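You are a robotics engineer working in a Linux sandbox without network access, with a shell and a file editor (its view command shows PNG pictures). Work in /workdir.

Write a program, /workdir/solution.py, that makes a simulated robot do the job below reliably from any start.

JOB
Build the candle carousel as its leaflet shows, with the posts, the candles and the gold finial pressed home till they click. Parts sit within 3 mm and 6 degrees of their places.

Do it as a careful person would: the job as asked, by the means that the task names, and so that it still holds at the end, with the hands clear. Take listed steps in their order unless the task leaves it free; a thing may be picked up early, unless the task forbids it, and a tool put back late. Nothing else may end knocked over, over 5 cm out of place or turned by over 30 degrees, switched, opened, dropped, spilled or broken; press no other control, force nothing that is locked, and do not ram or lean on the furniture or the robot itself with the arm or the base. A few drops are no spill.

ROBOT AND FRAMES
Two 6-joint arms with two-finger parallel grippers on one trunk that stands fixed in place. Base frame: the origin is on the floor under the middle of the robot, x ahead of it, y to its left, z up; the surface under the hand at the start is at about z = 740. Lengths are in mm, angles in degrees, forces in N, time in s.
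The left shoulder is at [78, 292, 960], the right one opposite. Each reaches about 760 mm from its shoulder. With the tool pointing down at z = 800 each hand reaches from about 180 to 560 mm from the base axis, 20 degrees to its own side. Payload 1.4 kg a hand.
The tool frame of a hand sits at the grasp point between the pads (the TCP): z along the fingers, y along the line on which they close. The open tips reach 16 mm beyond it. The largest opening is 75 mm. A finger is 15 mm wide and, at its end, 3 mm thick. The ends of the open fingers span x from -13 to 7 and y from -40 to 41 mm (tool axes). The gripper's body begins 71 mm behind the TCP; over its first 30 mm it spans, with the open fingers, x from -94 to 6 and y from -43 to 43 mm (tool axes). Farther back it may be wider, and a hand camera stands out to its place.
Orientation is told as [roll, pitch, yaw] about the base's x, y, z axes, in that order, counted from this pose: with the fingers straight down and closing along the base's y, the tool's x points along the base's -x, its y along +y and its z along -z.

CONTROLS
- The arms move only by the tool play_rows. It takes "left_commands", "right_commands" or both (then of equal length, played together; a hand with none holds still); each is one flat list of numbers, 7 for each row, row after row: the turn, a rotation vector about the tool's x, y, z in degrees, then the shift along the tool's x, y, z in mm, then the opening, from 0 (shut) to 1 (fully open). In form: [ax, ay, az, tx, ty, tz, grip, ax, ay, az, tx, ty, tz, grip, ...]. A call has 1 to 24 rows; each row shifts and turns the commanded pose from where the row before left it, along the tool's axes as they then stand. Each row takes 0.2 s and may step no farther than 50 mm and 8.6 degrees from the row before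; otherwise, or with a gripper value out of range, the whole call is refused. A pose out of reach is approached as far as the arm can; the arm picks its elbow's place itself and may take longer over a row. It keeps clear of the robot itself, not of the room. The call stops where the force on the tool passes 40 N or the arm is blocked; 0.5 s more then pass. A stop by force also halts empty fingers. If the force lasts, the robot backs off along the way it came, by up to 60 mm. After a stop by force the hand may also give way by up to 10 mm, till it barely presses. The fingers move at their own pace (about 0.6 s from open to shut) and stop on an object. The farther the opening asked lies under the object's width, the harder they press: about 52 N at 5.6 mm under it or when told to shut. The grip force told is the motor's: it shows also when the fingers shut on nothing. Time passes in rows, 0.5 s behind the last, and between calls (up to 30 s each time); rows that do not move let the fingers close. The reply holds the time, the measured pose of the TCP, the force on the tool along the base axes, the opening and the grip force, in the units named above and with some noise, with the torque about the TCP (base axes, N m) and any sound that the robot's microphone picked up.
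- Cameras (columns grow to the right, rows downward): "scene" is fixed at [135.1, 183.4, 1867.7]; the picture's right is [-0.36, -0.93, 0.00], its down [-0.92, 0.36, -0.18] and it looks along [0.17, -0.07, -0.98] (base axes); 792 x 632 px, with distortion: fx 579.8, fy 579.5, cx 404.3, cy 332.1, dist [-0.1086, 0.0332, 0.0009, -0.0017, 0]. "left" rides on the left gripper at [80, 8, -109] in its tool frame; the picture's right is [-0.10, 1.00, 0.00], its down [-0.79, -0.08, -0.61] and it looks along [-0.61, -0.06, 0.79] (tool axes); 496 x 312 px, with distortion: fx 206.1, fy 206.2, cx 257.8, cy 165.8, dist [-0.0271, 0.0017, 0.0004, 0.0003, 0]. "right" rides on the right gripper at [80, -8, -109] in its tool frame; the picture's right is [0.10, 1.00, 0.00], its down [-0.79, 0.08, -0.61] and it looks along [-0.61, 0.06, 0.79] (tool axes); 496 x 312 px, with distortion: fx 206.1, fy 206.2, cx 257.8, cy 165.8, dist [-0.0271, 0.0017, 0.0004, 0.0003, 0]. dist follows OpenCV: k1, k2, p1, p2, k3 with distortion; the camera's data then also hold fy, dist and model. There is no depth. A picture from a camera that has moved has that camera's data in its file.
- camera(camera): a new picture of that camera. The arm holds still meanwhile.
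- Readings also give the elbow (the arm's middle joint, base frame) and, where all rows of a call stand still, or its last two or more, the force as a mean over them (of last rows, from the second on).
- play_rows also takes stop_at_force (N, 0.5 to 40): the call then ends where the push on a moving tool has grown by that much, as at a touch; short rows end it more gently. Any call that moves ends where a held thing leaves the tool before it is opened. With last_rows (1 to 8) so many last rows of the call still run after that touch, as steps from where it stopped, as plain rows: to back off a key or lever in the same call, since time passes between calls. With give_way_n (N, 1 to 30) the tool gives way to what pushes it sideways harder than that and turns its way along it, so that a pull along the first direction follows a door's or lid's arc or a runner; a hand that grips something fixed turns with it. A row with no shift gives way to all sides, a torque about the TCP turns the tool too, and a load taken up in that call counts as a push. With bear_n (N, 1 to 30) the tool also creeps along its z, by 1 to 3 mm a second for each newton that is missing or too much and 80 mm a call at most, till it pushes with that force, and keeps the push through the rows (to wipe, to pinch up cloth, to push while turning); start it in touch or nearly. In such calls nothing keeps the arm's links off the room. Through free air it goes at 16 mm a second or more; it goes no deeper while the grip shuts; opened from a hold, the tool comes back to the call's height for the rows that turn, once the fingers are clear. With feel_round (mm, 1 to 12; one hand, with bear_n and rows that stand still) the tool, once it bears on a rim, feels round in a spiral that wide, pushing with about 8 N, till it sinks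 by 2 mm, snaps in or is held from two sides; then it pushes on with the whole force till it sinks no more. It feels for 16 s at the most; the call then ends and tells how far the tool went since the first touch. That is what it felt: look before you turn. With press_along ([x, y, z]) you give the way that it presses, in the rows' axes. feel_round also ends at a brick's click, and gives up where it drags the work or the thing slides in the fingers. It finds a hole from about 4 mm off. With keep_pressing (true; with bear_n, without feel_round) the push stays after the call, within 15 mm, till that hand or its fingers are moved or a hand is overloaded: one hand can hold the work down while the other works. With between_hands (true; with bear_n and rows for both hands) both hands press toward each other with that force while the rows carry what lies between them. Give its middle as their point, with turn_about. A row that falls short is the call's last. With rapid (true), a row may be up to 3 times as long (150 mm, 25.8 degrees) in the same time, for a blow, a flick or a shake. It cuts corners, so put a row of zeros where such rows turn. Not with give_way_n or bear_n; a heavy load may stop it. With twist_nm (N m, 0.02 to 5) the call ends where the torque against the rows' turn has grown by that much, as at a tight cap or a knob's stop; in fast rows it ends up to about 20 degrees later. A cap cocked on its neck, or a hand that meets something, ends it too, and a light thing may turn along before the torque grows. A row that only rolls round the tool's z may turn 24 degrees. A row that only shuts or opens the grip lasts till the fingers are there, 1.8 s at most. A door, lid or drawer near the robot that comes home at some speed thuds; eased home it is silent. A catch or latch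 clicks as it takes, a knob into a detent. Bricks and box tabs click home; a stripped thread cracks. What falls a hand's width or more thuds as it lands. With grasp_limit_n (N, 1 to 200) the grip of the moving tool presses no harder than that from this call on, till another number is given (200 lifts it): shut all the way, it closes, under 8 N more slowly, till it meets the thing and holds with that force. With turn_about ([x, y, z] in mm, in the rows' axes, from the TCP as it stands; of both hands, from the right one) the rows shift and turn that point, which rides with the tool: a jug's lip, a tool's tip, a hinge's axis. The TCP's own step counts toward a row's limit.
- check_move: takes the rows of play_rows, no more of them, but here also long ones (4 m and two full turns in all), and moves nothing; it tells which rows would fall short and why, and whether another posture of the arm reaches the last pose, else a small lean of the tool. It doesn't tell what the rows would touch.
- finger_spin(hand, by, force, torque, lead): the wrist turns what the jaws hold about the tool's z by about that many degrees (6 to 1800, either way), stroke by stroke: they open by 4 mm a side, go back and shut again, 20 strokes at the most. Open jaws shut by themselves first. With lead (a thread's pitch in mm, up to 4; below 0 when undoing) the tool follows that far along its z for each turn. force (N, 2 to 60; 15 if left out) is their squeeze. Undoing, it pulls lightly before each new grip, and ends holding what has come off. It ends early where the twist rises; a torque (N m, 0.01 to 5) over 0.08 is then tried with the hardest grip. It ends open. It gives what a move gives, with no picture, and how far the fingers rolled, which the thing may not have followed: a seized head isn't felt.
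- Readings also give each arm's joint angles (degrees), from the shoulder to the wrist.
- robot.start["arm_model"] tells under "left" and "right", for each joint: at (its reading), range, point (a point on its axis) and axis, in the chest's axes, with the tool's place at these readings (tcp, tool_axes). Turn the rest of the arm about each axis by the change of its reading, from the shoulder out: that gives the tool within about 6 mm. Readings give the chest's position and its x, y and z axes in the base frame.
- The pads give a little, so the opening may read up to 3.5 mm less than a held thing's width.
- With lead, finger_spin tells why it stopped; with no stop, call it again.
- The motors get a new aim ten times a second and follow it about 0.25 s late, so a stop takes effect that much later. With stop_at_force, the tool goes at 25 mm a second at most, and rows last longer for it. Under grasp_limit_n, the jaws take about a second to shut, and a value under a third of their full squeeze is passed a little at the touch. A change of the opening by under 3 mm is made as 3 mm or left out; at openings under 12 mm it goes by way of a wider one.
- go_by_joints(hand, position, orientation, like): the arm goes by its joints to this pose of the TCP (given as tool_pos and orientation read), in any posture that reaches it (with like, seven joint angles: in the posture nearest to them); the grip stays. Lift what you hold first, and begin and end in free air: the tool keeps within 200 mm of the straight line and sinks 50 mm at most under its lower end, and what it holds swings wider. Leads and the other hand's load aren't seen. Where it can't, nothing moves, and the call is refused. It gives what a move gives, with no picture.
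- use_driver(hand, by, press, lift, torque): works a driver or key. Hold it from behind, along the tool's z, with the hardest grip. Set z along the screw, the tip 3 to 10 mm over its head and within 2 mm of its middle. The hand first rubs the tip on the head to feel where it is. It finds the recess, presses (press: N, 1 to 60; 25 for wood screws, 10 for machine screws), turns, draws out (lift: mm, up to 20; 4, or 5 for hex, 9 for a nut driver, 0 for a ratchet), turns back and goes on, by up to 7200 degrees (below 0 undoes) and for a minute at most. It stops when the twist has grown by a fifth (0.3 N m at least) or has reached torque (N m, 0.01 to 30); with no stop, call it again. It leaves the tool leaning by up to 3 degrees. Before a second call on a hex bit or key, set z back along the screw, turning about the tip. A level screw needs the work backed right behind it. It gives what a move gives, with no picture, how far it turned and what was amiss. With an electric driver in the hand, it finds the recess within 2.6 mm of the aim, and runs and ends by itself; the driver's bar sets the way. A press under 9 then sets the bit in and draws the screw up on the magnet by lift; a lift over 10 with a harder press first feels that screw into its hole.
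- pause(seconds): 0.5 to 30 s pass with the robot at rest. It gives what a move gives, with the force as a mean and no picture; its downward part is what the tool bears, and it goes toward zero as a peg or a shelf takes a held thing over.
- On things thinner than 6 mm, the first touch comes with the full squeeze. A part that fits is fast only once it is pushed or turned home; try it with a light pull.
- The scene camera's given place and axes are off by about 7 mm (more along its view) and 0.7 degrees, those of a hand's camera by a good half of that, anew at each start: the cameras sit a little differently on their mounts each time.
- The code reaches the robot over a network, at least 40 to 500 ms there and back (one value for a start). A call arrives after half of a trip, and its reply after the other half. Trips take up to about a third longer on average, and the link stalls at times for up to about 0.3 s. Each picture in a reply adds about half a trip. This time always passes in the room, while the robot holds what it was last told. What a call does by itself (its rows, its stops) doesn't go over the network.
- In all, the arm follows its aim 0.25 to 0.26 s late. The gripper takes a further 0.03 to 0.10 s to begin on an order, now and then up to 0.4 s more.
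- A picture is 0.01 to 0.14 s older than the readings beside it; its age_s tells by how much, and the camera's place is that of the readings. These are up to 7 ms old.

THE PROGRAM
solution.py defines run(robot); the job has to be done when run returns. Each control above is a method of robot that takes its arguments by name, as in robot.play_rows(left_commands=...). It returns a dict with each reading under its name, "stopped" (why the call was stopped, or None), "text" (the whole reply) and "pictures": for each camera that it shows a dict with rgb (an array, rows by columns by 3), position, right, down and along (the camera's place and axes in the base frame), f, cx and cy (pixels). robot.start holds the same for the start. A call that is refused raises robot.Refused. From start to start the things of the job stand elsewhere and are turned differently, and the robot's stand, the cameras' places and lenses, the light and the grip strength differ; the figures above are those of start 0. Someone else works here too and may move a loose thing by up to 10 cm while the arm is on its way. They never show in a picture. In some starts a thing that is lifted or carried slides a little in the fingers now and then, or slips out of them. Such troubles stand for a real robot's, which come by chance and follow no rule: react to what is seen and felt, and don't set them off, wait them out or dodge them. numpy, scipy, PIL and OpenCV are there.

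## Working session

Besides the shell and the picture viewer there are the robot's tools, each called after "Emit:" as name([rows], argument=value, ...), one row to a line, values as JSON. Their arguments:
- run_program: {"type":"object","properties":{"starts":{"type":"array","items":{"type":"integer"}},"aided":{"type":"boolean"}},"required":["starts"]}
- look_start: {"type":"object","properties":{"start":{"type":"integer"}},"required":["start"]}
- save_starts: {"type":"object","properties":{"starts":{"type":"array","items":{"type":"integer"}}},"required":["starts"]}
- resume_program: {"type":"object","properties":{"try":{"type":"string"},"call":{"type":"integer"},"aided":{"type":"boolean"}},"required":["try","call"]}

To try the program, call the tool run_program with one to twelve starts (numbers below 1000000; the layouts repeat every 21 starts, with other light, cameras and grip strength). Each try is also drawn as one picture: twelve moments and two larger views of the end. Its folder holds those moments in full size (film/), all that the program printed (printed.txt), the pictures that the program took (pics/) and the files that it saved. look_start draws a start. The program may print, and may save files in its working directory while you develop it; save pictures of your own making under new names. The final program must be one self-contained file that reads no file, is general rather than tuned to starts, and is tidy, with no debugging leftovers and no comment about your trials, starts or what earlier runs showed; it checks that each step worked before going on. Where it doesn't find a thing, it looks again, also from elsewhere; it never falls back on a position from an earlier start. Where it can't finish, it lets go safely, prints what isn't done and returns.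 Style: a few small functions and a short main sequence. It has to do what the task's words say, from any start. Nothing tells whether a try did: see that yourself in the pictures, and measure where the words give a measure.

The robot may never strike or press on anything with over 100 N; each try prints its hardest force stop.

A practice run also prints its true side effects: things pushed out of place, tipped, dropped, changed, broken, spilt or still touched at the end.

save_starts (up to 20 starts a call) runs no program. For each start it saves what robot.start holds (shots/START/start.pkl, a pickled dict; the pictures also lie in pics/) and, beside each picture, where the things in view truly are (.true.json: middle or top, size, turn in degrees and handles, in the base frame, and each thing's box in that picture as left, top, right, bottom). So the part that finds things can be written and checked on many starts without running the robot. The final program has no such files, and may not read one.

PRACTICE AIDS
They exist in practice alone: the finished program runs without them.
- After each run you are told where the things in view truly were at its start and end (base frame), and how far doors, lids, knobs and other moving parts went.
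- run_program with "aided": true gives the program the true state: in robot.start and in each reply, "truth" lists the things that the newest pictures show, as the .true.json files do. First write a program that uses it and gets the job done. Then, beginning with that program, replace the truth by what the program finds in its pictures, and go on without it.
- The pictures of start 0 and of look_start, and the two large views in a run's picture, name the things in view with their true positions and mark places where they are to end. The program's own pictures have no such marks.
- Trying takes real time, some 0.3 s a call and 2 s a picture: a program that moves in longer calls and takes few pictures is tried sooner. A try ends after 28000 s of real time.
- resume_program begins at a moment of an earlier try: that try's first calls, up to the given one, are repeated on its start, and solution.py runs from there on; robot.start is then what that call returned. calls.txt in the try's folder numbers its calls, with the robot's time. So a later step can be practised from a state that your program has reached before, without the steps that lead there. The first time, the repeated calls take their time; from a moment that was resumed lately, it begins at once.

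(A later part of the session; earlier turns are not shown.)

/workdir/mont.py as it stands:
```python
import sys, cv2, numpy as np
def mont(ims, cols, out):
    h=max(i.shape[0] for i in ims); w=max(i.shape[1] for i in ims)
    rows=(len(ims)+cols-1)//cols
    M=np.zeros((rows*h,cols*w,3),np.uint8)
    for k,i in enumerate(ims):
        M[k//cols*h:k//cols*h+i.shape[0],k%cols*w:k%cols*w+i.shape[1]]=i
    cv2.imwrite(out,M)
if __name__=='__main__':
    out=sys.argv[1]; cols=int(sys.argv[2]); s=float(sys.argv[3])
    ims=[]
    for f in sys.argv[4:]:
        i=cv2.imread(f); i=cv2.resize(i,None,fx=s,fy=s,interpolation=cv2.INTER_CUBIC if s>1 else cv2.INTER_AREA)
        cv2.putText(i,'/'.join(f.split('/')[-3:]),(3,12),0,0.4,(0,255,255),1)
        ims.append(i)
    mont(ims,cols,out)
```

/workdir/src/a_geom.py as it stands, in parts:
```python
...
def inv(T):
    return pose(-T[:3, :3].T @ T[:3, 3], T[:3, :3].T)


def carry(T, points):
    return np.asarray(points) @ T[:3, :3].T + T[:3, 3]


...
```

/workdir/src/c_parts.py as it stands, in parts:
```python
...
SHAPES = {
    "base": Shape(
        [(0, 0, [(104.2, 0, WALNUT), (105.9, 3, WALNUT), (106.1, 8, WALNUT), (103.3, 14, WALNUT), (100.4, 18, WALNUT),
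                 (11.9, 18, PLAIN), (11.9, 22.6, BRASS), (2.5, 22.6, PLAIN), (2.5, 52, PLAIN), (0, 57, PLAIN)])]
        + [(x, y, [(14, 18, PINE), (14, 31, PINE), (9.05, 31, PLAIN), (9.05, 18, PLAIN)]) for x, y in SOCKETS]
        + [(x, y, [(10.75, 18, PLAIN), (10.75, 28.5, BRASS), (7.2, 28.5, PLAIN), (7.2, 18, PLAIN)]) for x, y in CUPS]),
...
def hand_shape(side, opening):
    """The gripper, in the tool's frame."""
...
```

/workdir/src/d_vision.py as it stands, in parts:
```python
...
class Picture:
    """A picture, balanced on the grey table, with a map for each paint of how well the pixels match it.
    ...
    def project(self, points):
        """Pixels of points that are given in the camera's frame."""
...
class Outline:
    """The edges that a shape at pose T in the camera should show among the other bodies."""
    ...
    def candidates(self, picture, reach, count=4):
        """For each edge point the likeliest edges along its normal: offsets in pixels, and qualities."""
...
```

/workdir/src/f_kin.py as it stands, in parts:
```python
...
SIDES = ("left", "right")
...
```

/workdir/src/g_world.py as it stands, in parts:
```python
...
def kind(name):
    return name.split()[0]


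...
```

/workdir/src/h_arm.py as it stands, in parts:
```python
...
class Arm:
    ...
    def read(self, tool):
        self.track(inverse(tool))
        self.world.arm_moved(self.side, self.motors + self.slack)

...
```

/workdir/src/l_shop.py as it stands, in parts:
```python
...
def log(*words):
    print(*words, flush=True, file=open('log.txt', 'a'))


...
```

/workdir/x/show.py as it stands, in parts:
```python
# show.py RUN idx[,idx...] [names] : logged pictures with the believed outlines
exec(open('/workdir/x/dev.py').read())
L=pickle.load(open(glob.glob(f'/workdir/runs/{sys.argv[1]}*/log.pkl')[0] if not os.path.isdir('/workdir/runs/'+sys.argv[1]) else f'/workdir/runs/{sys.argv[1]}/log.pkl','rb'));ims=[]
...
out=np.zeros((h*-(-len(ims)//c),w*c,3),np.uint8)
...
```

```bash
cd /workdir && cat > x/l.sh <<'E'
#!/bin/bash
# l.sh RUN [pattern] : compact log without travel/survey lines
sed 's/  */ /g; s/toadstool/toad/g; s/turntable/tt/g; s/\[ /[/g' runs/$1*/log.txt | grep -v "^ travel\|^ survey\|^pegs\|^ -\?0\.\|^ grasp\|^ width" | cut -c1-${W:-150}
E
chmod +x x/l.sh; x/l.sh 015_start42 | grep -v "^ look" | sed 's/ F \[.*\] t / t /' | head -150
```

```text
tt 110 left 20 t 114.5
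 in hand [-0.29 -0.34 -0.49 0.06 -0.22 -0.02] 
 hover off [-1.3 -0.28 42.83] tilt [0.29 -0.08] t 135.8 
 near off [-0.63 -0.16 38.01] tilt [0.09 -0.03] t 138.4 
 enter off [-0.4 0.09 29.29] tilt [-0.03 -0.01] t 140.8 
 down [0.66 0.4 0.72] [1.5, 0.0, 2.7] 
 seated tt [0.07 0.2 1.2 -0.12 -0.15 0.52] clicked False True
toad 1 108 left 46 t 149.2
TROUBLE the toad 1 sits badly in the fingers
 hover off [-1.6 -0.94 17.86] tilt [0.04 -0.05] t 179.3 
 near off [0.55 -1.44 14.39] tilt [-0.6 0.53] t 183.2 
 enter off [4.43 -0.53 11.82] tilt [-1.25 0.16] t 185.8 
 push off [3.4 -0.16 3.24] tilt [-1.22 0.01] t 188.2 
 down [3.53 0.19 3.64] [-5.7, 2.5, 4.2] 
 seated toad 1 [0.32 -0.37 -0.6 0.09 1.24 0.02] clicked False True
toad 2 103 left 46 t 195.7
 in hand [-0.38 0.02 0.09 -0.54 -0.12 0.56] 
 hover off [-0.67 -0.56 17.45] tilt [0.04 0.12] t 229.1 
 near off [0.49 0.06 13.46] tilt [0.32 -0.11] t 231.9 
 enter off [0.81 -0.19 6.21] tilt [-0.01 0.03] t 234.7 
 down [6.8 -3.55 4.9 ] [-0.5, 0.7, 3.3] 
 seated toad 2 [-0. -0. 0. 0. -0. -0.] clicked False False
tree 98 left 0 t 242.3
 in hand [-0.52 0.14 -0.16 -0.48 -0.1 -0. ] 
 hover off [1.24 0.3 19.13] tilt [-0.22 0.02] t 267.1 
 near off [1.46 1.78 14.65] tilt [-0.49 -0.32] t 269.5 
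 enter off [3.31 1.21 9.3 ] tilt [-0.72 -0.13] t 271.5 
 push off [3.51 0.78 8.29] tilt [-0.86 -0.14] t 273.4 
 MISS off [3.37 1.51 10.39] tilt [-3.86 -0.68] t 273.4 
 hover off [0.51 0.96 19.39] tilt [-0.32 -0.18] t 277.6 
 near off [-0.92 -0.58 10.4 ] tilt [0.32 -0.28] t 287.9 
 enter off [-0.1 -1.11 9.98] tilt [-0.07 -0.08] t 290.5 
 push off [-0.13 -0.86 8.68] tilt [-0.32 -0.1 ] t 292.7 
 MISS off [-1.26 -0.91 10.27] tilt [-3.13 -0.73] t 292.7 
 hover off [1.65 1.82 20.58] tilt [0.19 -0.13] t 297.2 
 near off [-0.43 2.27 12.02] tilt [0.77 -0.1 ] t 309.3 
 enter off [2.39 0.77 9.73] tilt [-0.3 0.11] t 312.7 
 push off [2.47 0.78 8.43] tilt [-0.3 0.11] t 314.9 
 MISS off [1.79 2.2 10.37] tilt [-3.15 -0.57] t 314.9 
 hover off [1.65 -0.54 21.94] tilt [-0.1 -0.05] t 318.8 
 near off [-1.44 -0.73 10.94] tilt [0.59 0.34] t 329.7 
 enter off [-0.82 -1.75 9.66] tilt [0.22 0.25] t 332.1 
 push off [-0.83 -1.6 8.65] tilt [0.09 0.1 ] t 334.3 
 MISS off [-2.19 -0. 10.46] tilt [-2.7 -0.62] t 334.3 
 hover off [4.02 2.01 19.15] tilt [-0.49 0.06] t 339.0 
 near off [2.68 0.88 12.49] tilt [-0.07 -0. ] t 341.0 
 enter off [4.78 2.1 10.13] tilt [-0.5 0.1] t 343.0 
 push off [4.63 0.53 9.71] tilt [-0.67 0.12] t 345.3 
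 MISS off [3.43 3.28 10.42] tilt [-0.67 0.05] t 345.3 
 hover off [-2.48 0.32 16.48] tilt [0.52 -0.11] t 346.9 
 near off [-1.94 0.21 11.83] tilt [0.22 0.22] t 357.2 
 enter off [-0.39 -0.99 9.37] tilt [-0.21 0.07] t 359.4 
 push off [-0.56 0.1 8.7 ] tilt [-0.37 0.18] t 361.4 
 MISS off [-1.37 -0.76 10.68] tilt [-2.91 -0.39] t 361.4 
 hover off [3.72 1.56 19.57] tilt [-0.3 0.17] t 366.0 
 near off [3.74 -1.01 13.58] tilt [-0.36 0.07] t 368.4 
 enter off [6.28 0.75 10.51] tilt [-0.9 0.23] t 370.8 
 push off [6.18 -0.98 10.09] tilt [-1.23 0.26] t 373.3 
 MISS off [5.51 -1.32 10.55] tilt [-1.33 -0.23] t 373.3 
 hover off [0.3 2.56 18.6 ] tilt [-0.15 0.19] t 375.1 
 near off [2.11 2.63 14.41] tilt [-0.47 0.15] t 377.5 
 enter off [5.24 2.01 10.59] tilt [-1.17 0.29] t 380.1 
 push off [5.29 3.31 9.92] tilt [-1.65 0.39] t 382.3 
 MISS off [4.69 3.9 10.58] tilt [-1.58 0.34] t 382.3 
 hover off [-0.09 -0.51 18.7 ] tilt [-0.16 0.02] t 384.4 
 near off [1.91 -0.08 12.61] tilt [-0.64 0.1 ] t 387.2 
 enter off [2.12 -0.98 11.49] tilt [-0.99 0.18] t 389.7 
 push off [2.16 0.19 10.4 ] tilt [-1.27 0.2 ] t 391.9 
 MISS off [1.43 0.31 10.68] tilt [-1.15 0.14] t 391.9 
TROUBLE the tree did not go into its seat
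tree 95 left 0 t 407.2
 in hand [-0.79 0.21 0.19 -0.46 -0.22 0. ] 
 hover off [2.3 -0.23 17.55] tilt [-0.27 0.29] t 427.1 
 near off [1.56 0.24 11.75] tilt [-0.3 0.09] t 429.2 
 enter off [-0.78 0.17 2.26] tilt [0.23 -0.08] t 430.8 
 down [1.31 -0.16 0.14] [0.7, -0.2, 4.0] 
 seated tree [0.43 -0.1 0.99 0.76 0.62 0.05] clicked False True
post 2 106 left 40 t 437.0
 in hand [0.27 -0.37 -0.08 0.1 0.22 -0.08] 
 hover off [-1.2 0.68 17.81] tilt [0.46 -0.15] t 460.4 
 near off [-0.18 0.77 14.63] tilt [0.12 -0.2 ] t 463.5 
 enter off [0.68 -0.21 6.38] tilt [-0.14 0.04] t 465.7 
 down [1.1 -0.96 0.17] [-0.4, -0.5, 4.6] 
 press 5 [0.33 -0.75 0.01] [-0.6, -0.31, 5.06] 468.7 
 press 11 [-0.46 0.47 -1.84] [-0.15, -0.11, 10.63] 470.1 
 press 17 [-2.9 1.03 -3.13] [0.1, -0.5, 12.1] 471.5 
 press 23 [-4.28 2.1 -5.54] [-0.17, -0.33, 18.47] 473.0 heard: snap
 seated post 2 [0.88 -0.79 0.09 -0.37 -0.36 0. ] clicked True True
post 1 107 right 40 t 479.2
 in hand [-0.13 0.39 0.78 -0.13 0.29 0.1 ] 
 hover off [0.1 -0.15 22.25] tilt [0.03 -0.07] t 512.3 
 near off [0.55 0.19 15.55] tilt [-0.13 -0.36] t 515.0 
 enter off [1.51 0.2 10.09] tilt [-0.14 -0.49] t 516.8 
 push off [1.71 -0.59 0.86] tilt [-0.3 -0.37] t 518.4 
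 down [0.6 1.6 0.35] [2.1, 3.2, 0.3] 
 press 5 [0.15 0.81 -0.55] [-0.18, -0.33, 4.03] 520.8 
 press 11 [-0.55 -0.47 -2.76] [0.91, 1.28, 10.58] 522.2 
 press 17 [-2.7 -2.21 -4.63] [2.19, 2.84, 15.27] 523.6 
 press 23 [1.62 2.1 -0.75] [0.65, 1.18, 20.25] 525.7 heard: snap / stopped in row 5 (right hand): the arm was blocked; the commanded pose is now the m
 seated post 1 [0.77 1.59 -1.46 0.05 -0.07 0. ] clicked True True
candle 3 110 left 25 t 532.4
 in hand [0.29 -0.21 -0.23 0.18 0.43 -0.08] 
 hover off [0.65 0.11 18.33] tilt [-0.22 0.08] t 569.0 
 near off [1.98 -0.67 13.91] tilt [-0.39 0.23] t 571.1 
 enter off [-0.82 -0.42 4.8 ] tilt [-0.05 0.06] t 572.9 
 down [0.21 -0.28 -0.12] [-3.1, 2.0, 3.2] 
 press 5 [-0.32 -0.45 -0.43] [1.23, -0.39, 5.26] 575.8 
 press 11 [-1.09 -0.23 -1.09] [-1.85, 0.88, 8.96] 577.2 
 press 17 [-2.47 0.27 -3.28] [4.21, -1.66, 14.46] 578.6 heard: snap
 seated candle 3 [0.09 -0.28 1.75 0.05 0.6 0.02] clicked True True
candle 4 110 left 25 t 584.4
 in hand [-0.03 -0.11 1.05 0.04 -0.91 -0.02] 
 hover off [0.15 0.07 16.92] tilt [0.17 0.11] t 607.5 
 near off [-0.47 -1.19 11.25] tilt [0.1 0.03] t 609.6 
 enter off [1.53 -0.33 7.34] tilt [-0.37 0.09] t 611.4 
 down [1.81 -0.43 6.14] [-3.6, 0.0, 7.7] 
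 press 5 [0.37 -0.11 2.55] [-0.21, 0.51, 2.01] 614.4 
 press 11 [-0.45 0.13 -1.35] [2.44, -0.33, 2.61] 615.8 
 press 17 [-2.37 0.46 -3.34] [2.05, 0.14, 8.72] 617.2 
 press 23 [-3.91 0.8 -4.73] [0.2, 0.8, 14.0] 618.6 
 press 29 [-4.96 0.9 -7.42] [-0.06, 0.78, 19.0] 620.1 heard: snap
 seated candle 4 [0.1 0.1 1.56 0.11 0.87 -0.03] clicked True True
candle 1 110 right 25 t 626.3
 in hand [-2.9 0.11 6.83 0. -4.75 -0.02] 
 hover off [0.48 -0.16 18.1 ] tilt [-0.16 -0.17] t 659.0 
 near off [0.04 0.48 12.18] tilt [-0.08 -0.07] t 660.8 
 enter off [0.18 0.52 4.55] tilt [-0.17 -0.19] t 662.6 
 down [-0.08 0.71 3.97] [3.9, 4.6, 5.0] 
 press 5 [-0.7 0.05 3.39] [-0.47, -0.39, 4.86] 665.4 
 press 11 [-1.2 -0.53 2.06] [-1.25, -1.81, 11.53] 666.8 
 press 17 [-1.5 -0.93 1.32] [2.03, 3.12, 15.77] 668.2 
 press 23 [-3.12 -2.38 -0.4 ] [-1.31, -1.49, 20.66] 669.7 
 press 29 [-4.87 -4.3 -2.81] [-1.1, -1.57, 23.53] 671.1 
 press 35 [-0.13 1.17 4.82] [2.34, 3.44, 29.38] 672.7 stopped in row 5 (right hand): the arm was blocked; the commanded pose is now the measured one
 seated candle 1 [0. -0. 0. 0. -0. -0.] clicked False False
candle 2 110 left 25 t 679.1
 in hand [-0.08 0.14 -0.58 -0.18 0.4 0.09] 
 hover off [0.25 0.45 16.45] tilt [0.05 0.56] t 718.7 
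 near off [0.39 -0.61 12.81] tilt [0.15 0.25] t 721.1 
 enter off [0.47 -0.08 12. ] tilt [-0.02 0.25] t 723.5 
 push off [0.61 -0.58 11.49] tilt [-0.12 0.27] t 726.4 
 MISS off [2.12 -0.17 12.72] tilt [-0.39 0.26] t 726.4 
 hover off [1.01 0.53 17.08] tilt [-0.43 0.13] t 728.3 
 near off [1.28 -0.46 13.11] tilt [-0.41 0.26] t 730.6 
 enter off [1.01 0.14 12.18] tilt [-0.61 0.18] t 732.9 
 push off [1.46 0.21 11.38] tilt [-0.77 0.31] t 735.7 
 MISS off [3.35 0. 12.66] tilt [-1.02 0.38] t 735.7 
 hover off [0.18 1.37 18.03] tilt [-0.47 0.25] t 737.8 
 near off [-1.34 0.02 8.84] tilt [0.08 0.1 ] t 743.7 
 enter off [-1.5 0.3 1.22] tilt [-0.05 0.06] t 745.3 
```

```bash
cd /workdir && x/l.sh 015_start42 | grep -v "^ look" | sed 's/ F \[.*\] t / t /' | tail -n +151 | cut -c1-110 | head -70; grep -n "look" runs/015_start42/log.txt | sed -n '8,30p' | cut -c1-120
```

```text
 down [-0.78 0.46 -0.31] [-4.7, 0.0, 9.7] 
 press 5 [-1.25 0.67 -0.31] [-0.89, -0.28, 7.74] 748.1 
 press 11 [-1.72 0.76 -1. ] [-0.92, 0.07, 13.13] 749.5 
 press 17 [-3.27 1.18 -2.6 ] [-0.44, -0.5, 19.2] 750.9 heard: snap
 seated candle 2 [0.12 0.18 1.87 0.24 0.2 -0.02] clicked True True
bridge 97 left 15 t 757.4
 in hand [1.27 0.03 -0.74 0. -0.05 0.11] 
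 hover off [-1.42 -1.05 57.89] tilt [-0.18 0.1 ] yaw -0.0 t 785.3 
 near off [1.01 0.54 52.52] tilt [-0.14 0.04] yaw 0.2 t 787.1 
 enter off [-2.27 0.6 41.35] tilt [0.49 -0.17] yaw 0.2 t 789.2 
 hover off [0.72 0.1 21.36] tilt [-0.27 0.05] yaw -0.1 t 791.4 
 near off [1.51 0.11 21.12] tilt [-0.76 0.26] yaw -0.1 t 793.2 
 enter off [3.97 0.04 20.67] tilt [-1.56 0.53] yaw -0.1 t 795.5 
 push off [-0.48 0.14 0.37] tilt [0.05 -0.02] yaw -0.1 t 797.7 
 down [-0.43 0.29 -0.57] [2.2, -0.4, 7.2] 
 seated bridge [0.02 0.26 -0.38 -0.32 0.14 -0. ] clicked False True
fan 85 left 35 t 804.1
TROUBLE the fan sits badly in the fingers
TROUBLE the fan cannot reach its seat as it is held
fan 87 left 35 t 847.0
 in hand [-0.48 -0.08 -0.1 -0.69 -0.03 -1.09] 
TROUBLE the fan cannot reach its seat as it is held
 hover off [-4.86 -0.76 44.32] tilt [0.12 0.17] t 877.2 
 near off [-3.51 1.71 30.97] tilt [0.82 -0.26] t 880.7 
 enter off [-3.46 0.06 26. ] tilt [0.73 -0.23] t 882.7 
 down [0.31 0.14 0.2 ] [-0.2, 1.1, 6.6] 
 seated fan [-0.55 0.34 0.04 1.09 -0.2 0.13] clicked False True
finial 100 right 100 t 896.6
 in hand [-0.64 -0.05 0.5 -0.01 -0.35 -0.05] 
TROUBLE the base is not where it was
TROUBLE the finial sits badly in the fingers
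finial 105 left 84 t 982.3
 in hand [-1.2 -0.2 -0.94 0.05 0.59 -0.44] 
TROUBLE the base is not where it was
TROUBLE the base is not where it was
finial 104 left 84 t 1039.6
 in hand [-1.09 -0.18 -0.74 0.02 0.74 -0.2 ] 
TROUBLE the base is not where it was
51:   look 19 toadstool 1 0.74 d=2.1
53:   look 20 toadstool 1 0.79 d=1.7
56:   look 21 toadstool 1 0.40 d=0.0
57:   look 22 toadstool 1 0.40 d=0.0
62:   look 25 base 0.79 d=2.4, turntable 0.81 d=1.6, toadstool 1 0.67 d=11.3
64:   look 26 base 0.75 d=1.7, turntable 0.64 d=2.8, toadstool 1 0.74 d=0.1
69:   look 27 base 0.77 d=4.6, turntable 0.92 d=3.2, toadstool 1 0.79 d=1.2
74:   look 29 toadstool 2 0.79 d=1.1
76:   look 30 toadstool 2 0.75 d=1.0
79:   look 31 toadstool 2 0.49 d=0.5
82:   look 32 base 0.76 d=0.8, turntable 0.85 d=0.5, toadstool 2 0.58 d=8.3
84:   look 33 base 0.72 d=1.0, turntable 0.83 d=0.2, toadstool 2 0.64 d=0.8
88:   look 34 base 0.78 d=0.5, turntable 0.90 d=0.2, toadstool 2 0.04 d=0.0
93:   look 36 tree 0.90 d=0.6
95:   look 37 tree 0.89 d=0.5
98:   look 38 tree 0.97 d=0.5
101:   look 39 base 0.85 d=0.9, turntable 0.71 d=1.4, tree 0.93 d=0.1
103:   look 40 base 0.84 d=1.2, turntable 0.63 d=0.9, tree 0.84 d=0.1
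107:   look 41 base 0.85 d=0.4, turntable 0.67 d=4.5, tree 0.81 d=0.2
110:   look 42 base 0.83 d=1.5, turntable 0.66 d=4.8, tree 0.85 d=0.0
114:   look 43 base 0.84 d=1.0, turntable 0.67 d=4.6, tree 0.81 d=0.1
117:   look 44 base 0.85 d=2.5, turntable 0.66 d=4.6, tree 0.81 d=0.0
121:   look 45 base 0.81 d=1.4, turntable 0.65 d=4.5, tree 0.79 d=0.1
```

View /workdir/runs/015_start42/film.png

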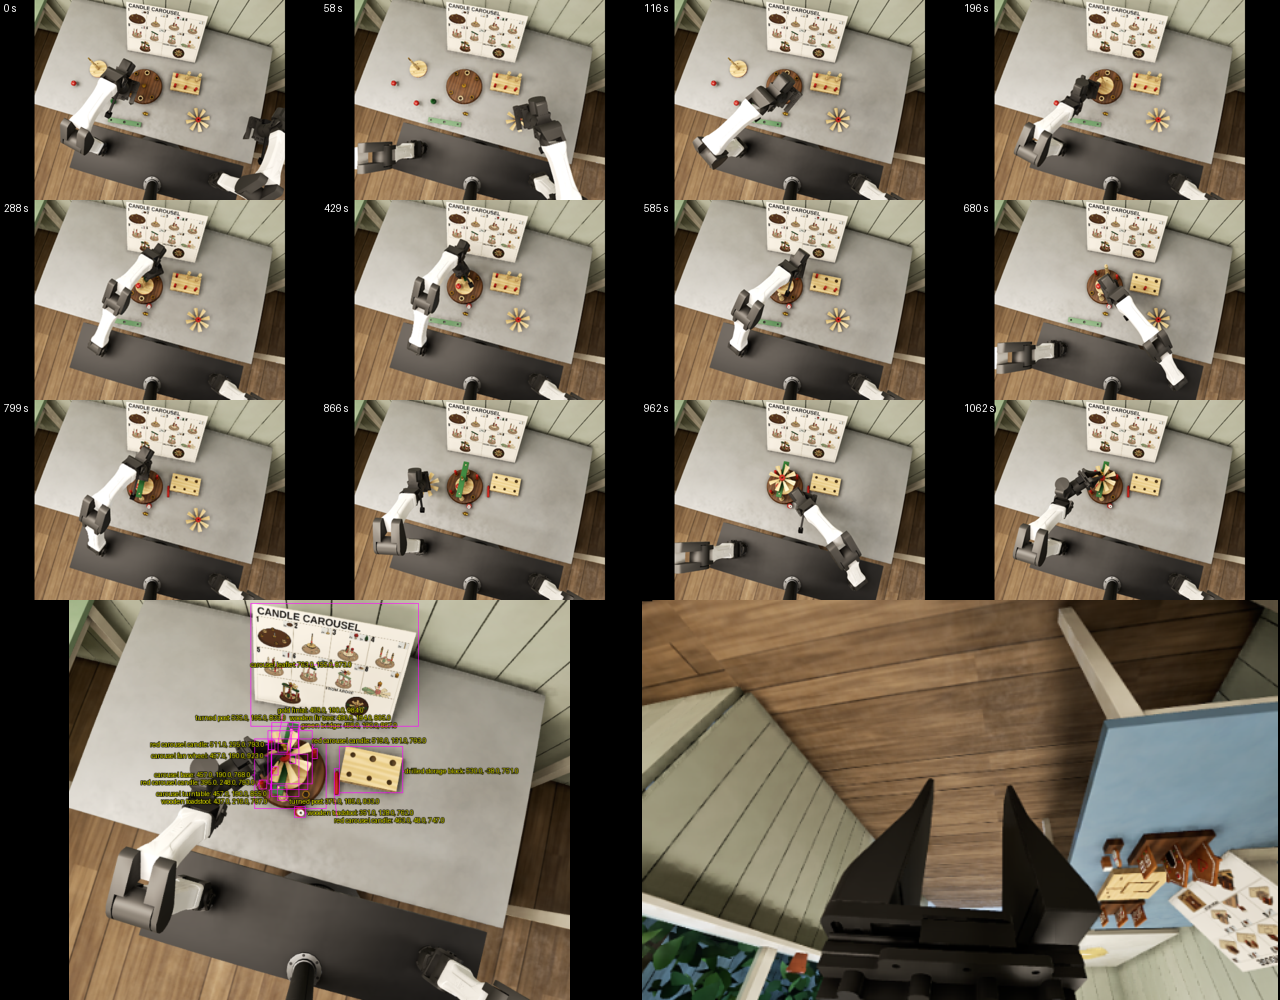

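```bash
cd /workdir && python3 x/show.py 015_start40 19,20,24,32,33,39
```

```text
(no output)
```

View /workdir/v/s.png

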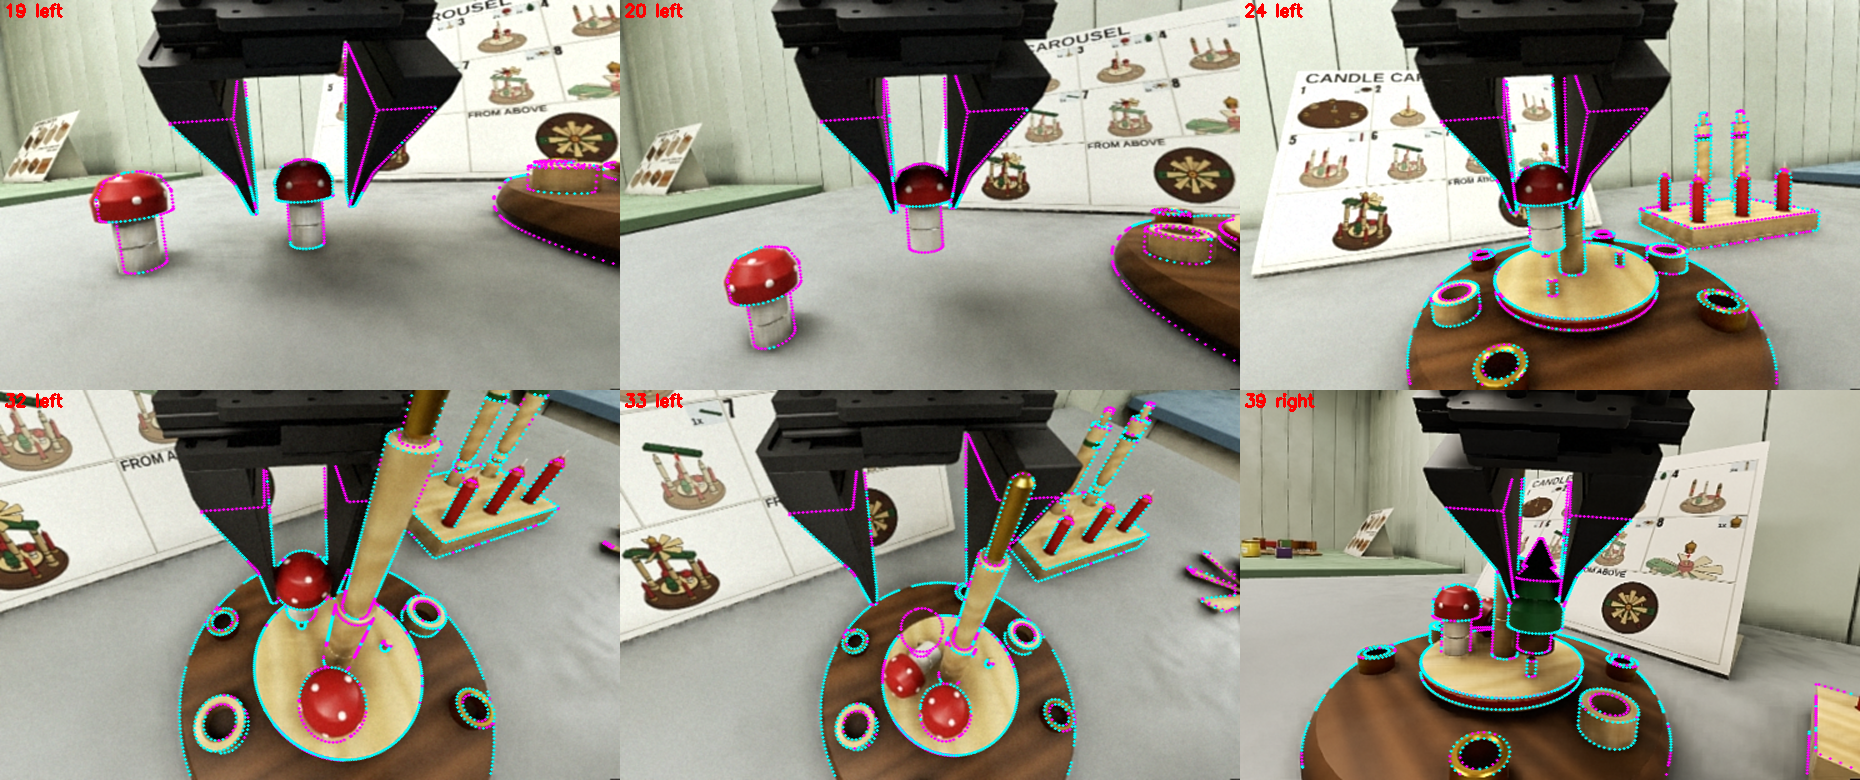

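```bash
cd /workdir && grep -n "look" runs/015_start42/log.txt | grep "candle 1 0\|fan 0\|finial 0" | cut -c1-110 | head -24; python3 x/show.py 015_start42 21,25,26,31,32,33 "toadstool 1" "toadstool 2" raw >/dev/null; cat > x/show2.py <<'E'
# show2.py RUN idx:name ... : crops round one thing per picture
exec(open('/workdir/x/dev.py').read())
ims=[];cache={}
run=sys.argv[1]
for a in sys.argv[2:]:
    if a[0]=='@': run=a[1:];continue
    if run not in cache: cache[run]=pickle.load(open(glob.glob(f'/workdir/runs/{run}*/log.pkl')[0],'rb'))
    i,n=a.split(':');e=cache[run][int(i)];n=n.replace('_',' ');P=Picture(e['pic'],list(e['tints']));eye=inv(e['cam'])
    B={m:(hand_shape(m,round(e['opening'][m]*2)/2) if m in SIDES else SHAPES[kind(m)],eye@T) for m,T in e['poses'].items()}
    u=P.project(carry(B[n][1],B[n][0].extent));c=(u.min(0)+u.max(0))/2;h=np.ptp(u,axis=0).max()/2+22;s=450/(2*h)
    im=cv2.warpAffine(np.ascontiguousarray((255*(e['pic']['rgb'][...,::-1]/255.)**.7).astype(np.uint8)),np.array([[s,0,-s*(c[0]-h)],[0,s,-s*(c[1]-h)]]),(450,450),flags=cv2.INTER_CUBIC)
    for m,(sh,T) in B.items():
        if m in SIDES: continue
        o=Outline(P,sh,T,[b for k,b in B.items() if k!=m],eye[:3,2])
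        if not len(o.points): continue
        d,q=o.candidates(P,2);ok=((abs(d)<.7)&(q>.2)).any(1)
        for p,k in zip(o.pixels,ok): cv2.circle(im,tuple(((p-c+h)*s*16).astype(int)),20,(255,255,0) if k else (255,0,255),-1,cv2.LINE_AA,4)
    if e['side']!='scene': im=cv2.rotate(im,cv2.ROTATE_180)
    cv2.putText(im,f"{run[-2:]} {i}",(4,16),0,.55,(0,0,255),2);ims.append(im)
c=min(4,len(ims));out=np.zeros((450*-(-len(ims)//c),450*c,3),np.uint8)
for k,im in enumerate(ims): out[k//c*450:k//c*450+450,k%c*450:k%c*450+450]=im
cv2.imwrite('/workdir/v/s.png',out)
E
python3 x/show2.py 015_start42 21:toadstool_1 25:toadstool_1 26:toadstool_1 27:toadstool_1 31:toadstool_2 32:toadstool_2 33:toadstool_2 40:tree
```

```text
294:   look 99 block 0.96 d=0.1, candle 1 0.73 d=0.1
296:   look 100 block 0.90 d=2.0, candle 1 0.82 d=0.2
300:   look 101 candle 1 0.89 d=5.8
303:   look 102 turntable 0.67 d=1.2, post 1 0.72 d=1.4, base 0.74 d=0.2, candle 1 0.73 d=1.0
305:   look 103 turntable 0.73 d=1.4, post 1 0.79 d=0.8, base 0.77 d=0.2, candle 1 0.69 d=0.3
315:   look 104 base 0.79 d=0.3, turntable 0.64 d=0.2, post 1 0.76 d=0.2, post 2 0.91 d=0.2, candle 1 0.10 d=0
383:   look 125 fan 0.79 d=4.1
385:   look 126 fan 0.76 d=1.5
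388:   look 127 fan 0.12 d=0.0
389:   look 128 fan 0.16 d=0.0
396:   look 133 fan 0.79 d=2.6
398:   look 134 fan 0.76 d=0.1
399:   look 135 fan 0.80 d=4.4
403:   look 137 fan 0.79 d=4.5
405:   look 138 fan 0.75 d=2.0
410:   look 139 fan 0.80 d=0.5
416:   look 142 base 0.88 d=1.3, bridge 0.66 d=0.5, post 2 0.78 d=0.5, turntable 0.76 d=0.3, fan 0.76 d=9.9
418:   look 143 base 0.97 d=0.1, bridge 0.67 d=0.5, post 2 0.80 d=0.4, turntable 0.69 d=0.7, fan 0.76 d=0.3
422:   look 144 turntable 0.60 d=0.3, bridge 0.61 d=0.3, post 2 0.89 d=0.3, fan 0.76 d=0.8
430:   look 147 finial 0.79 d=1.5
432:   look 148 finial 0.54 d=0.6
436:   look 149 finial 0.65 d=0.8
439:   look 150 fan 0.69 d=4.5, bridge 0.48 d=0.3, finial 0.61 d=0.9
444:   look 153 fan 0.76 d=1.5, bridge 0.69 d=0.2
```

View /workdir/v/s.png

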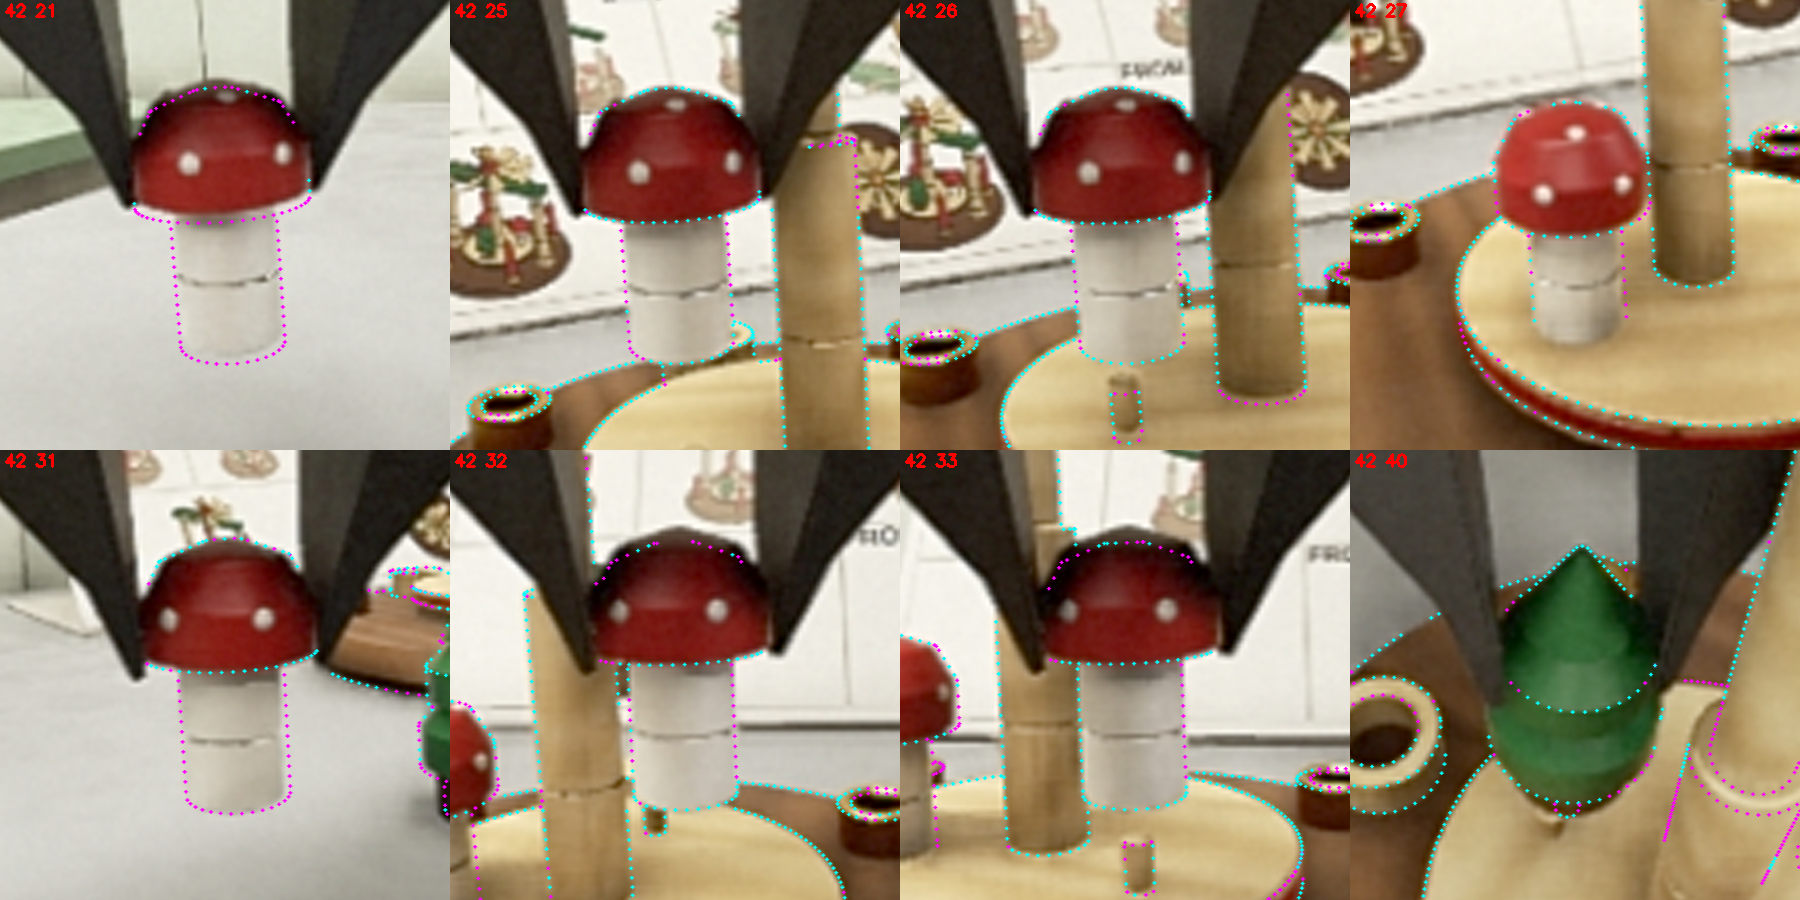

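```bash
cd /workdir && python3 x/show2.py 015_start42 100:candle_1 101:candle_1 103:candle_1 96:candle_4 127:fan 142:fan 150:finial 153:fan; grep -n "look\|width" runs/015_start42/log.txt | sed -n '/look 147/,$p' | cut -c1-110 | head -12
```

```text
430:   look 147 finial 0.79 d=1.5
432:   look 148 finial 0.54 d=0.6
435:   width 20.2 52.4 
436:   look 149 finial 0.65 d=0.8
439:   look 150 fan 0.69 d=4.5, bridge 0.48 d=0.3, finial 0.61 d=0.9
444:   look 153 fan 0.76 d=1.5, bridge 0.69 d=0.2
445:   look 154 
449:   look 157 finial 0.60 d=4.3
451:   look 158 finial 0.71 d=1.3
452:   look 159 finial 0.81 d=1.5
459:   look 162 finial 0.83 d=1.4
461:   look 163 finial 0.68 d=0.7
```

View /workdir/v/s.png

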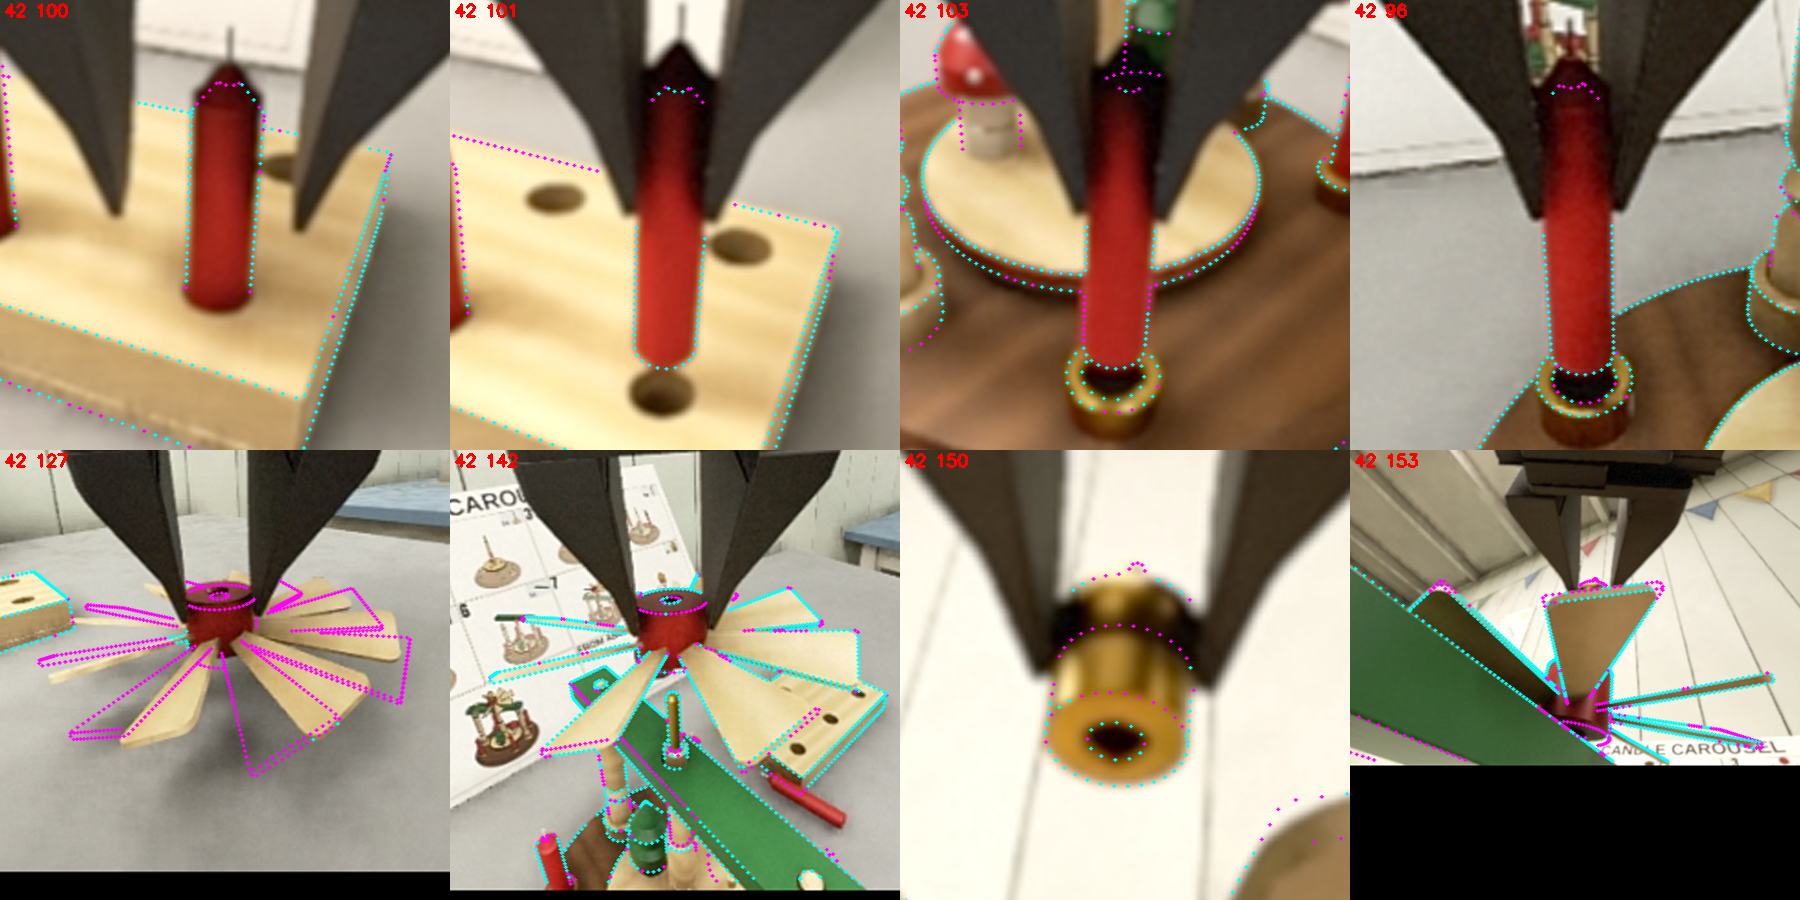

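```bash
cd /workdir && python3 - <<'E'
import json
seen=set()
for t in json.load(open('shots/0/pics/000_scene.true.json'))['things']:
    if t['name'] not in seen: seen.add(t['name']);print({k:v for k,v in t.items() if k not in('box',)})
E
for r in 45 57; do echo == $r; x/l.sh 015_start$r | grep -v "^ look\|hover\|near off\|push off" | sed 's/ F \[.*\] t / t /' | cut -c1-130; done
```

```text
{'name': 'carousel base', 'centre': [457.0, 194.0, 768.0], 'size': [210.0, 210.0, 57.0], 'yaw': -178.0, 'tilt': 0, 'foot_top_z': [740.0, 797.0]}
{'name': 'carousel turntable', 'centre': [489.0, 493.0, 829.0], 'size': [106.0, 106.0, 179.0], 'yaw': 116.0, 'tilt': 0, 'foot_top_z': [740.0, 919.0]}
{'name': 'wooden fir tree', 'centre': [321.0, 339.0, 771.0], 'size': [31.0, 31.0, 62.0], 'yaw': 141.0, 'tilt': 0, 'foot_top_z': [740.0, 802.0]}
{'name': 'wooden toadstool', 'centre': [285.0, 429.0, 763.0], 'size': [31.0, 31.0, 46.0], 'yaw': 177.0, 'tilt': 0, 'foot_top_z': [740.0, 786.0]}
{'name': 'green bridge', 'centre': [224.0, 244.0, 747.0], 'size': [192.0, 28.0, 14.0], 'yaw': -84.0, 'tilt': 0, 'foot_top_z': [740.0, 754.0]}
{'name': 'carousel fan wheel', 'centre': [348.0, -160.0, 752.0], 'size': [140.0, 140.0, 24.0], 'yaw': -65.0, 'tilt': 0, 'foot_top_z': [740.0, 764.0]}
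{'name': 'turned post', 'centre': [565.0, -36.0, 818.0], 'size': [18.0, 18.0, 146.0], 'yaw': -86.0, 'tilt': 0, 'foot_top_z': [745.0, 891.0]}
{'name': 'red carousel candle', 'centre': [501.0, 19.0, 778.0], 'size': [14.0, 14.0, 66.0], 'yaw': -86.0, 'tilt': 0, 'foot_top_z': [745.0, 811.0]}
{'name': 'gold finial', 'centre': [302.0, 144.0, 751.0], 'size': [22.0, 22.0, 34.0], 'yaw': -91.0, 'tilt': 84, 'foot_top_z': [739.0, 764.0]}
{'name': 'drilled storage block', 'centre': [535.0, -39.0, 751.0], 'size': [170.0, 104.0, 23.0], 'yaw': -86.0, 'tilt': 0, 'foot_top_z': [740.0, 763.0]}
== 45
tt 110 left 20 t 52.8
 in hand [-0.04 -0.4 -0.44 0.17 -0.07 -0.06] 
 enter off [0.32 0.1 29.65] tilt [-0.02 -0.05] t 90.2 
 down [-0.11 0.68 0.66] [-1.2, 1.6, 1.8] 
 seated tt [-0.23 -0.05 1.62 0.05 -0.07 0. ] clicked False True
toad 1 109 right 46 t 98.7
TROUBLE the toad 1 sits badly in the fingers
 enter off [1.27 -1. 6.82] tilt [-0.62 -0.09] t 152.7 
 down [2.15 0.86 -1.14] [-0.9, 0.0, 1.3] 
 seated toad 1 [0.68 -0.01 -0.4 -0.61 0.48 0.03] clicked False True
toad 2 109 left 46 t 159.4
TROUBLE the toad 2 sits badly in the fingers
TROUBLE the toad 2 sits badly in the fingers
 enter off [0.9 -0.51 6.12] tilt [-0.33 0.24] t 222.8 
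 down [3.71 -4.58 2.63] [0.9, 0.0, 2.5] 
 seated toad 2 [-0.08 -0.54 -0.19 0.43 0.62 0.05] clicked False True
tree 70 left 50 t 230.2
 spin 132.44621390353993 right 14
 spun [0.98 -0.86 25.47] [-8.0, -3.3, -1.1] 10.8 
tree 106 left 46 t 270.2
 in hand [3.95 0.1 -4.41 -0.09 8.2 0.11] 
TROUBLE the tree sits badly in the fingers
TROUBLE the tree sits badly in the fingers
== 57
move base [-20. -20. 0. 0. 0. 0.]
 dragged [7.22 -0.05 1.37 -0. -1.13 0.3 ] [6.3, -1.2, -1.9] 5.7
move base [0. -20. 0. 0. 0. 0.]
 dragged [0.55 -1.84 0.99 -0.06 -0.35 -0.23] [-6.3, 5.2, -4.5] 5.5
tt 109 left 30 t 100.9
 in hand [0.56 -0.21 -0.27 -0. 0.02 -0.08] 
 enter off [-1.41 -0.38 29.55] tilt [-0.13 -0.31] t 131.4 
 down [0.09 1.36 0.73] [1.4, -0.6, 4.0] 
 seated tt [-0.12 0.28 2.39 -0.63 0.15 -0.51] clicked False True
toad 1 110 right 46 t 140.1
 in hand [-1.46 0.28 -0.36 -0.09 -0.48 0.1 ] 
TROUBLE the base is not where it was
 enter off [-2.4 0.61 5.01] tilt [0.48 0.72] t 191.0 
 down [-2.11 -2.53 3.32] [-4.6, -2.0, 6.9] 
 seated toad 1 [-0.12 -0.17 -3.86 1.41 -0.58 0.01] clicked False True
toad 2 109 left 46 t 217.0
 in hand [-0.55 -0.31 -0.24 0.08 0.1 -0.09] 
 enter off [0.86 0.08 6.6 ] tilt [-0.29 -0.03] t 244.4 
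 down [1.12 0.02 -1.61] [1.3, 0.1, 2.2] 
 seated toad 2 [0.85 0.1 0.23 -0.55 0.66 0.11] clicked False True
tree 71 right 46 t 251.7
 spin 172.97336028609615 left 17
TROUBLE the left hand did not arrive
tree 73 right 46 t 264.4
 spin 174.59070486286174 left 17
TROUBLE the left hand did not arrive
tree 76 right 46 t 274.5
 spin 175.08167217539372 left 17
TROUBLE the left hand did not arrive
tree 76 right 46 t 283.7
 in hand [0.37 0.01 -5.25 0.08 6.83 -0.31] 
TROUBLE the tree cannot reach its seat as it is held
```

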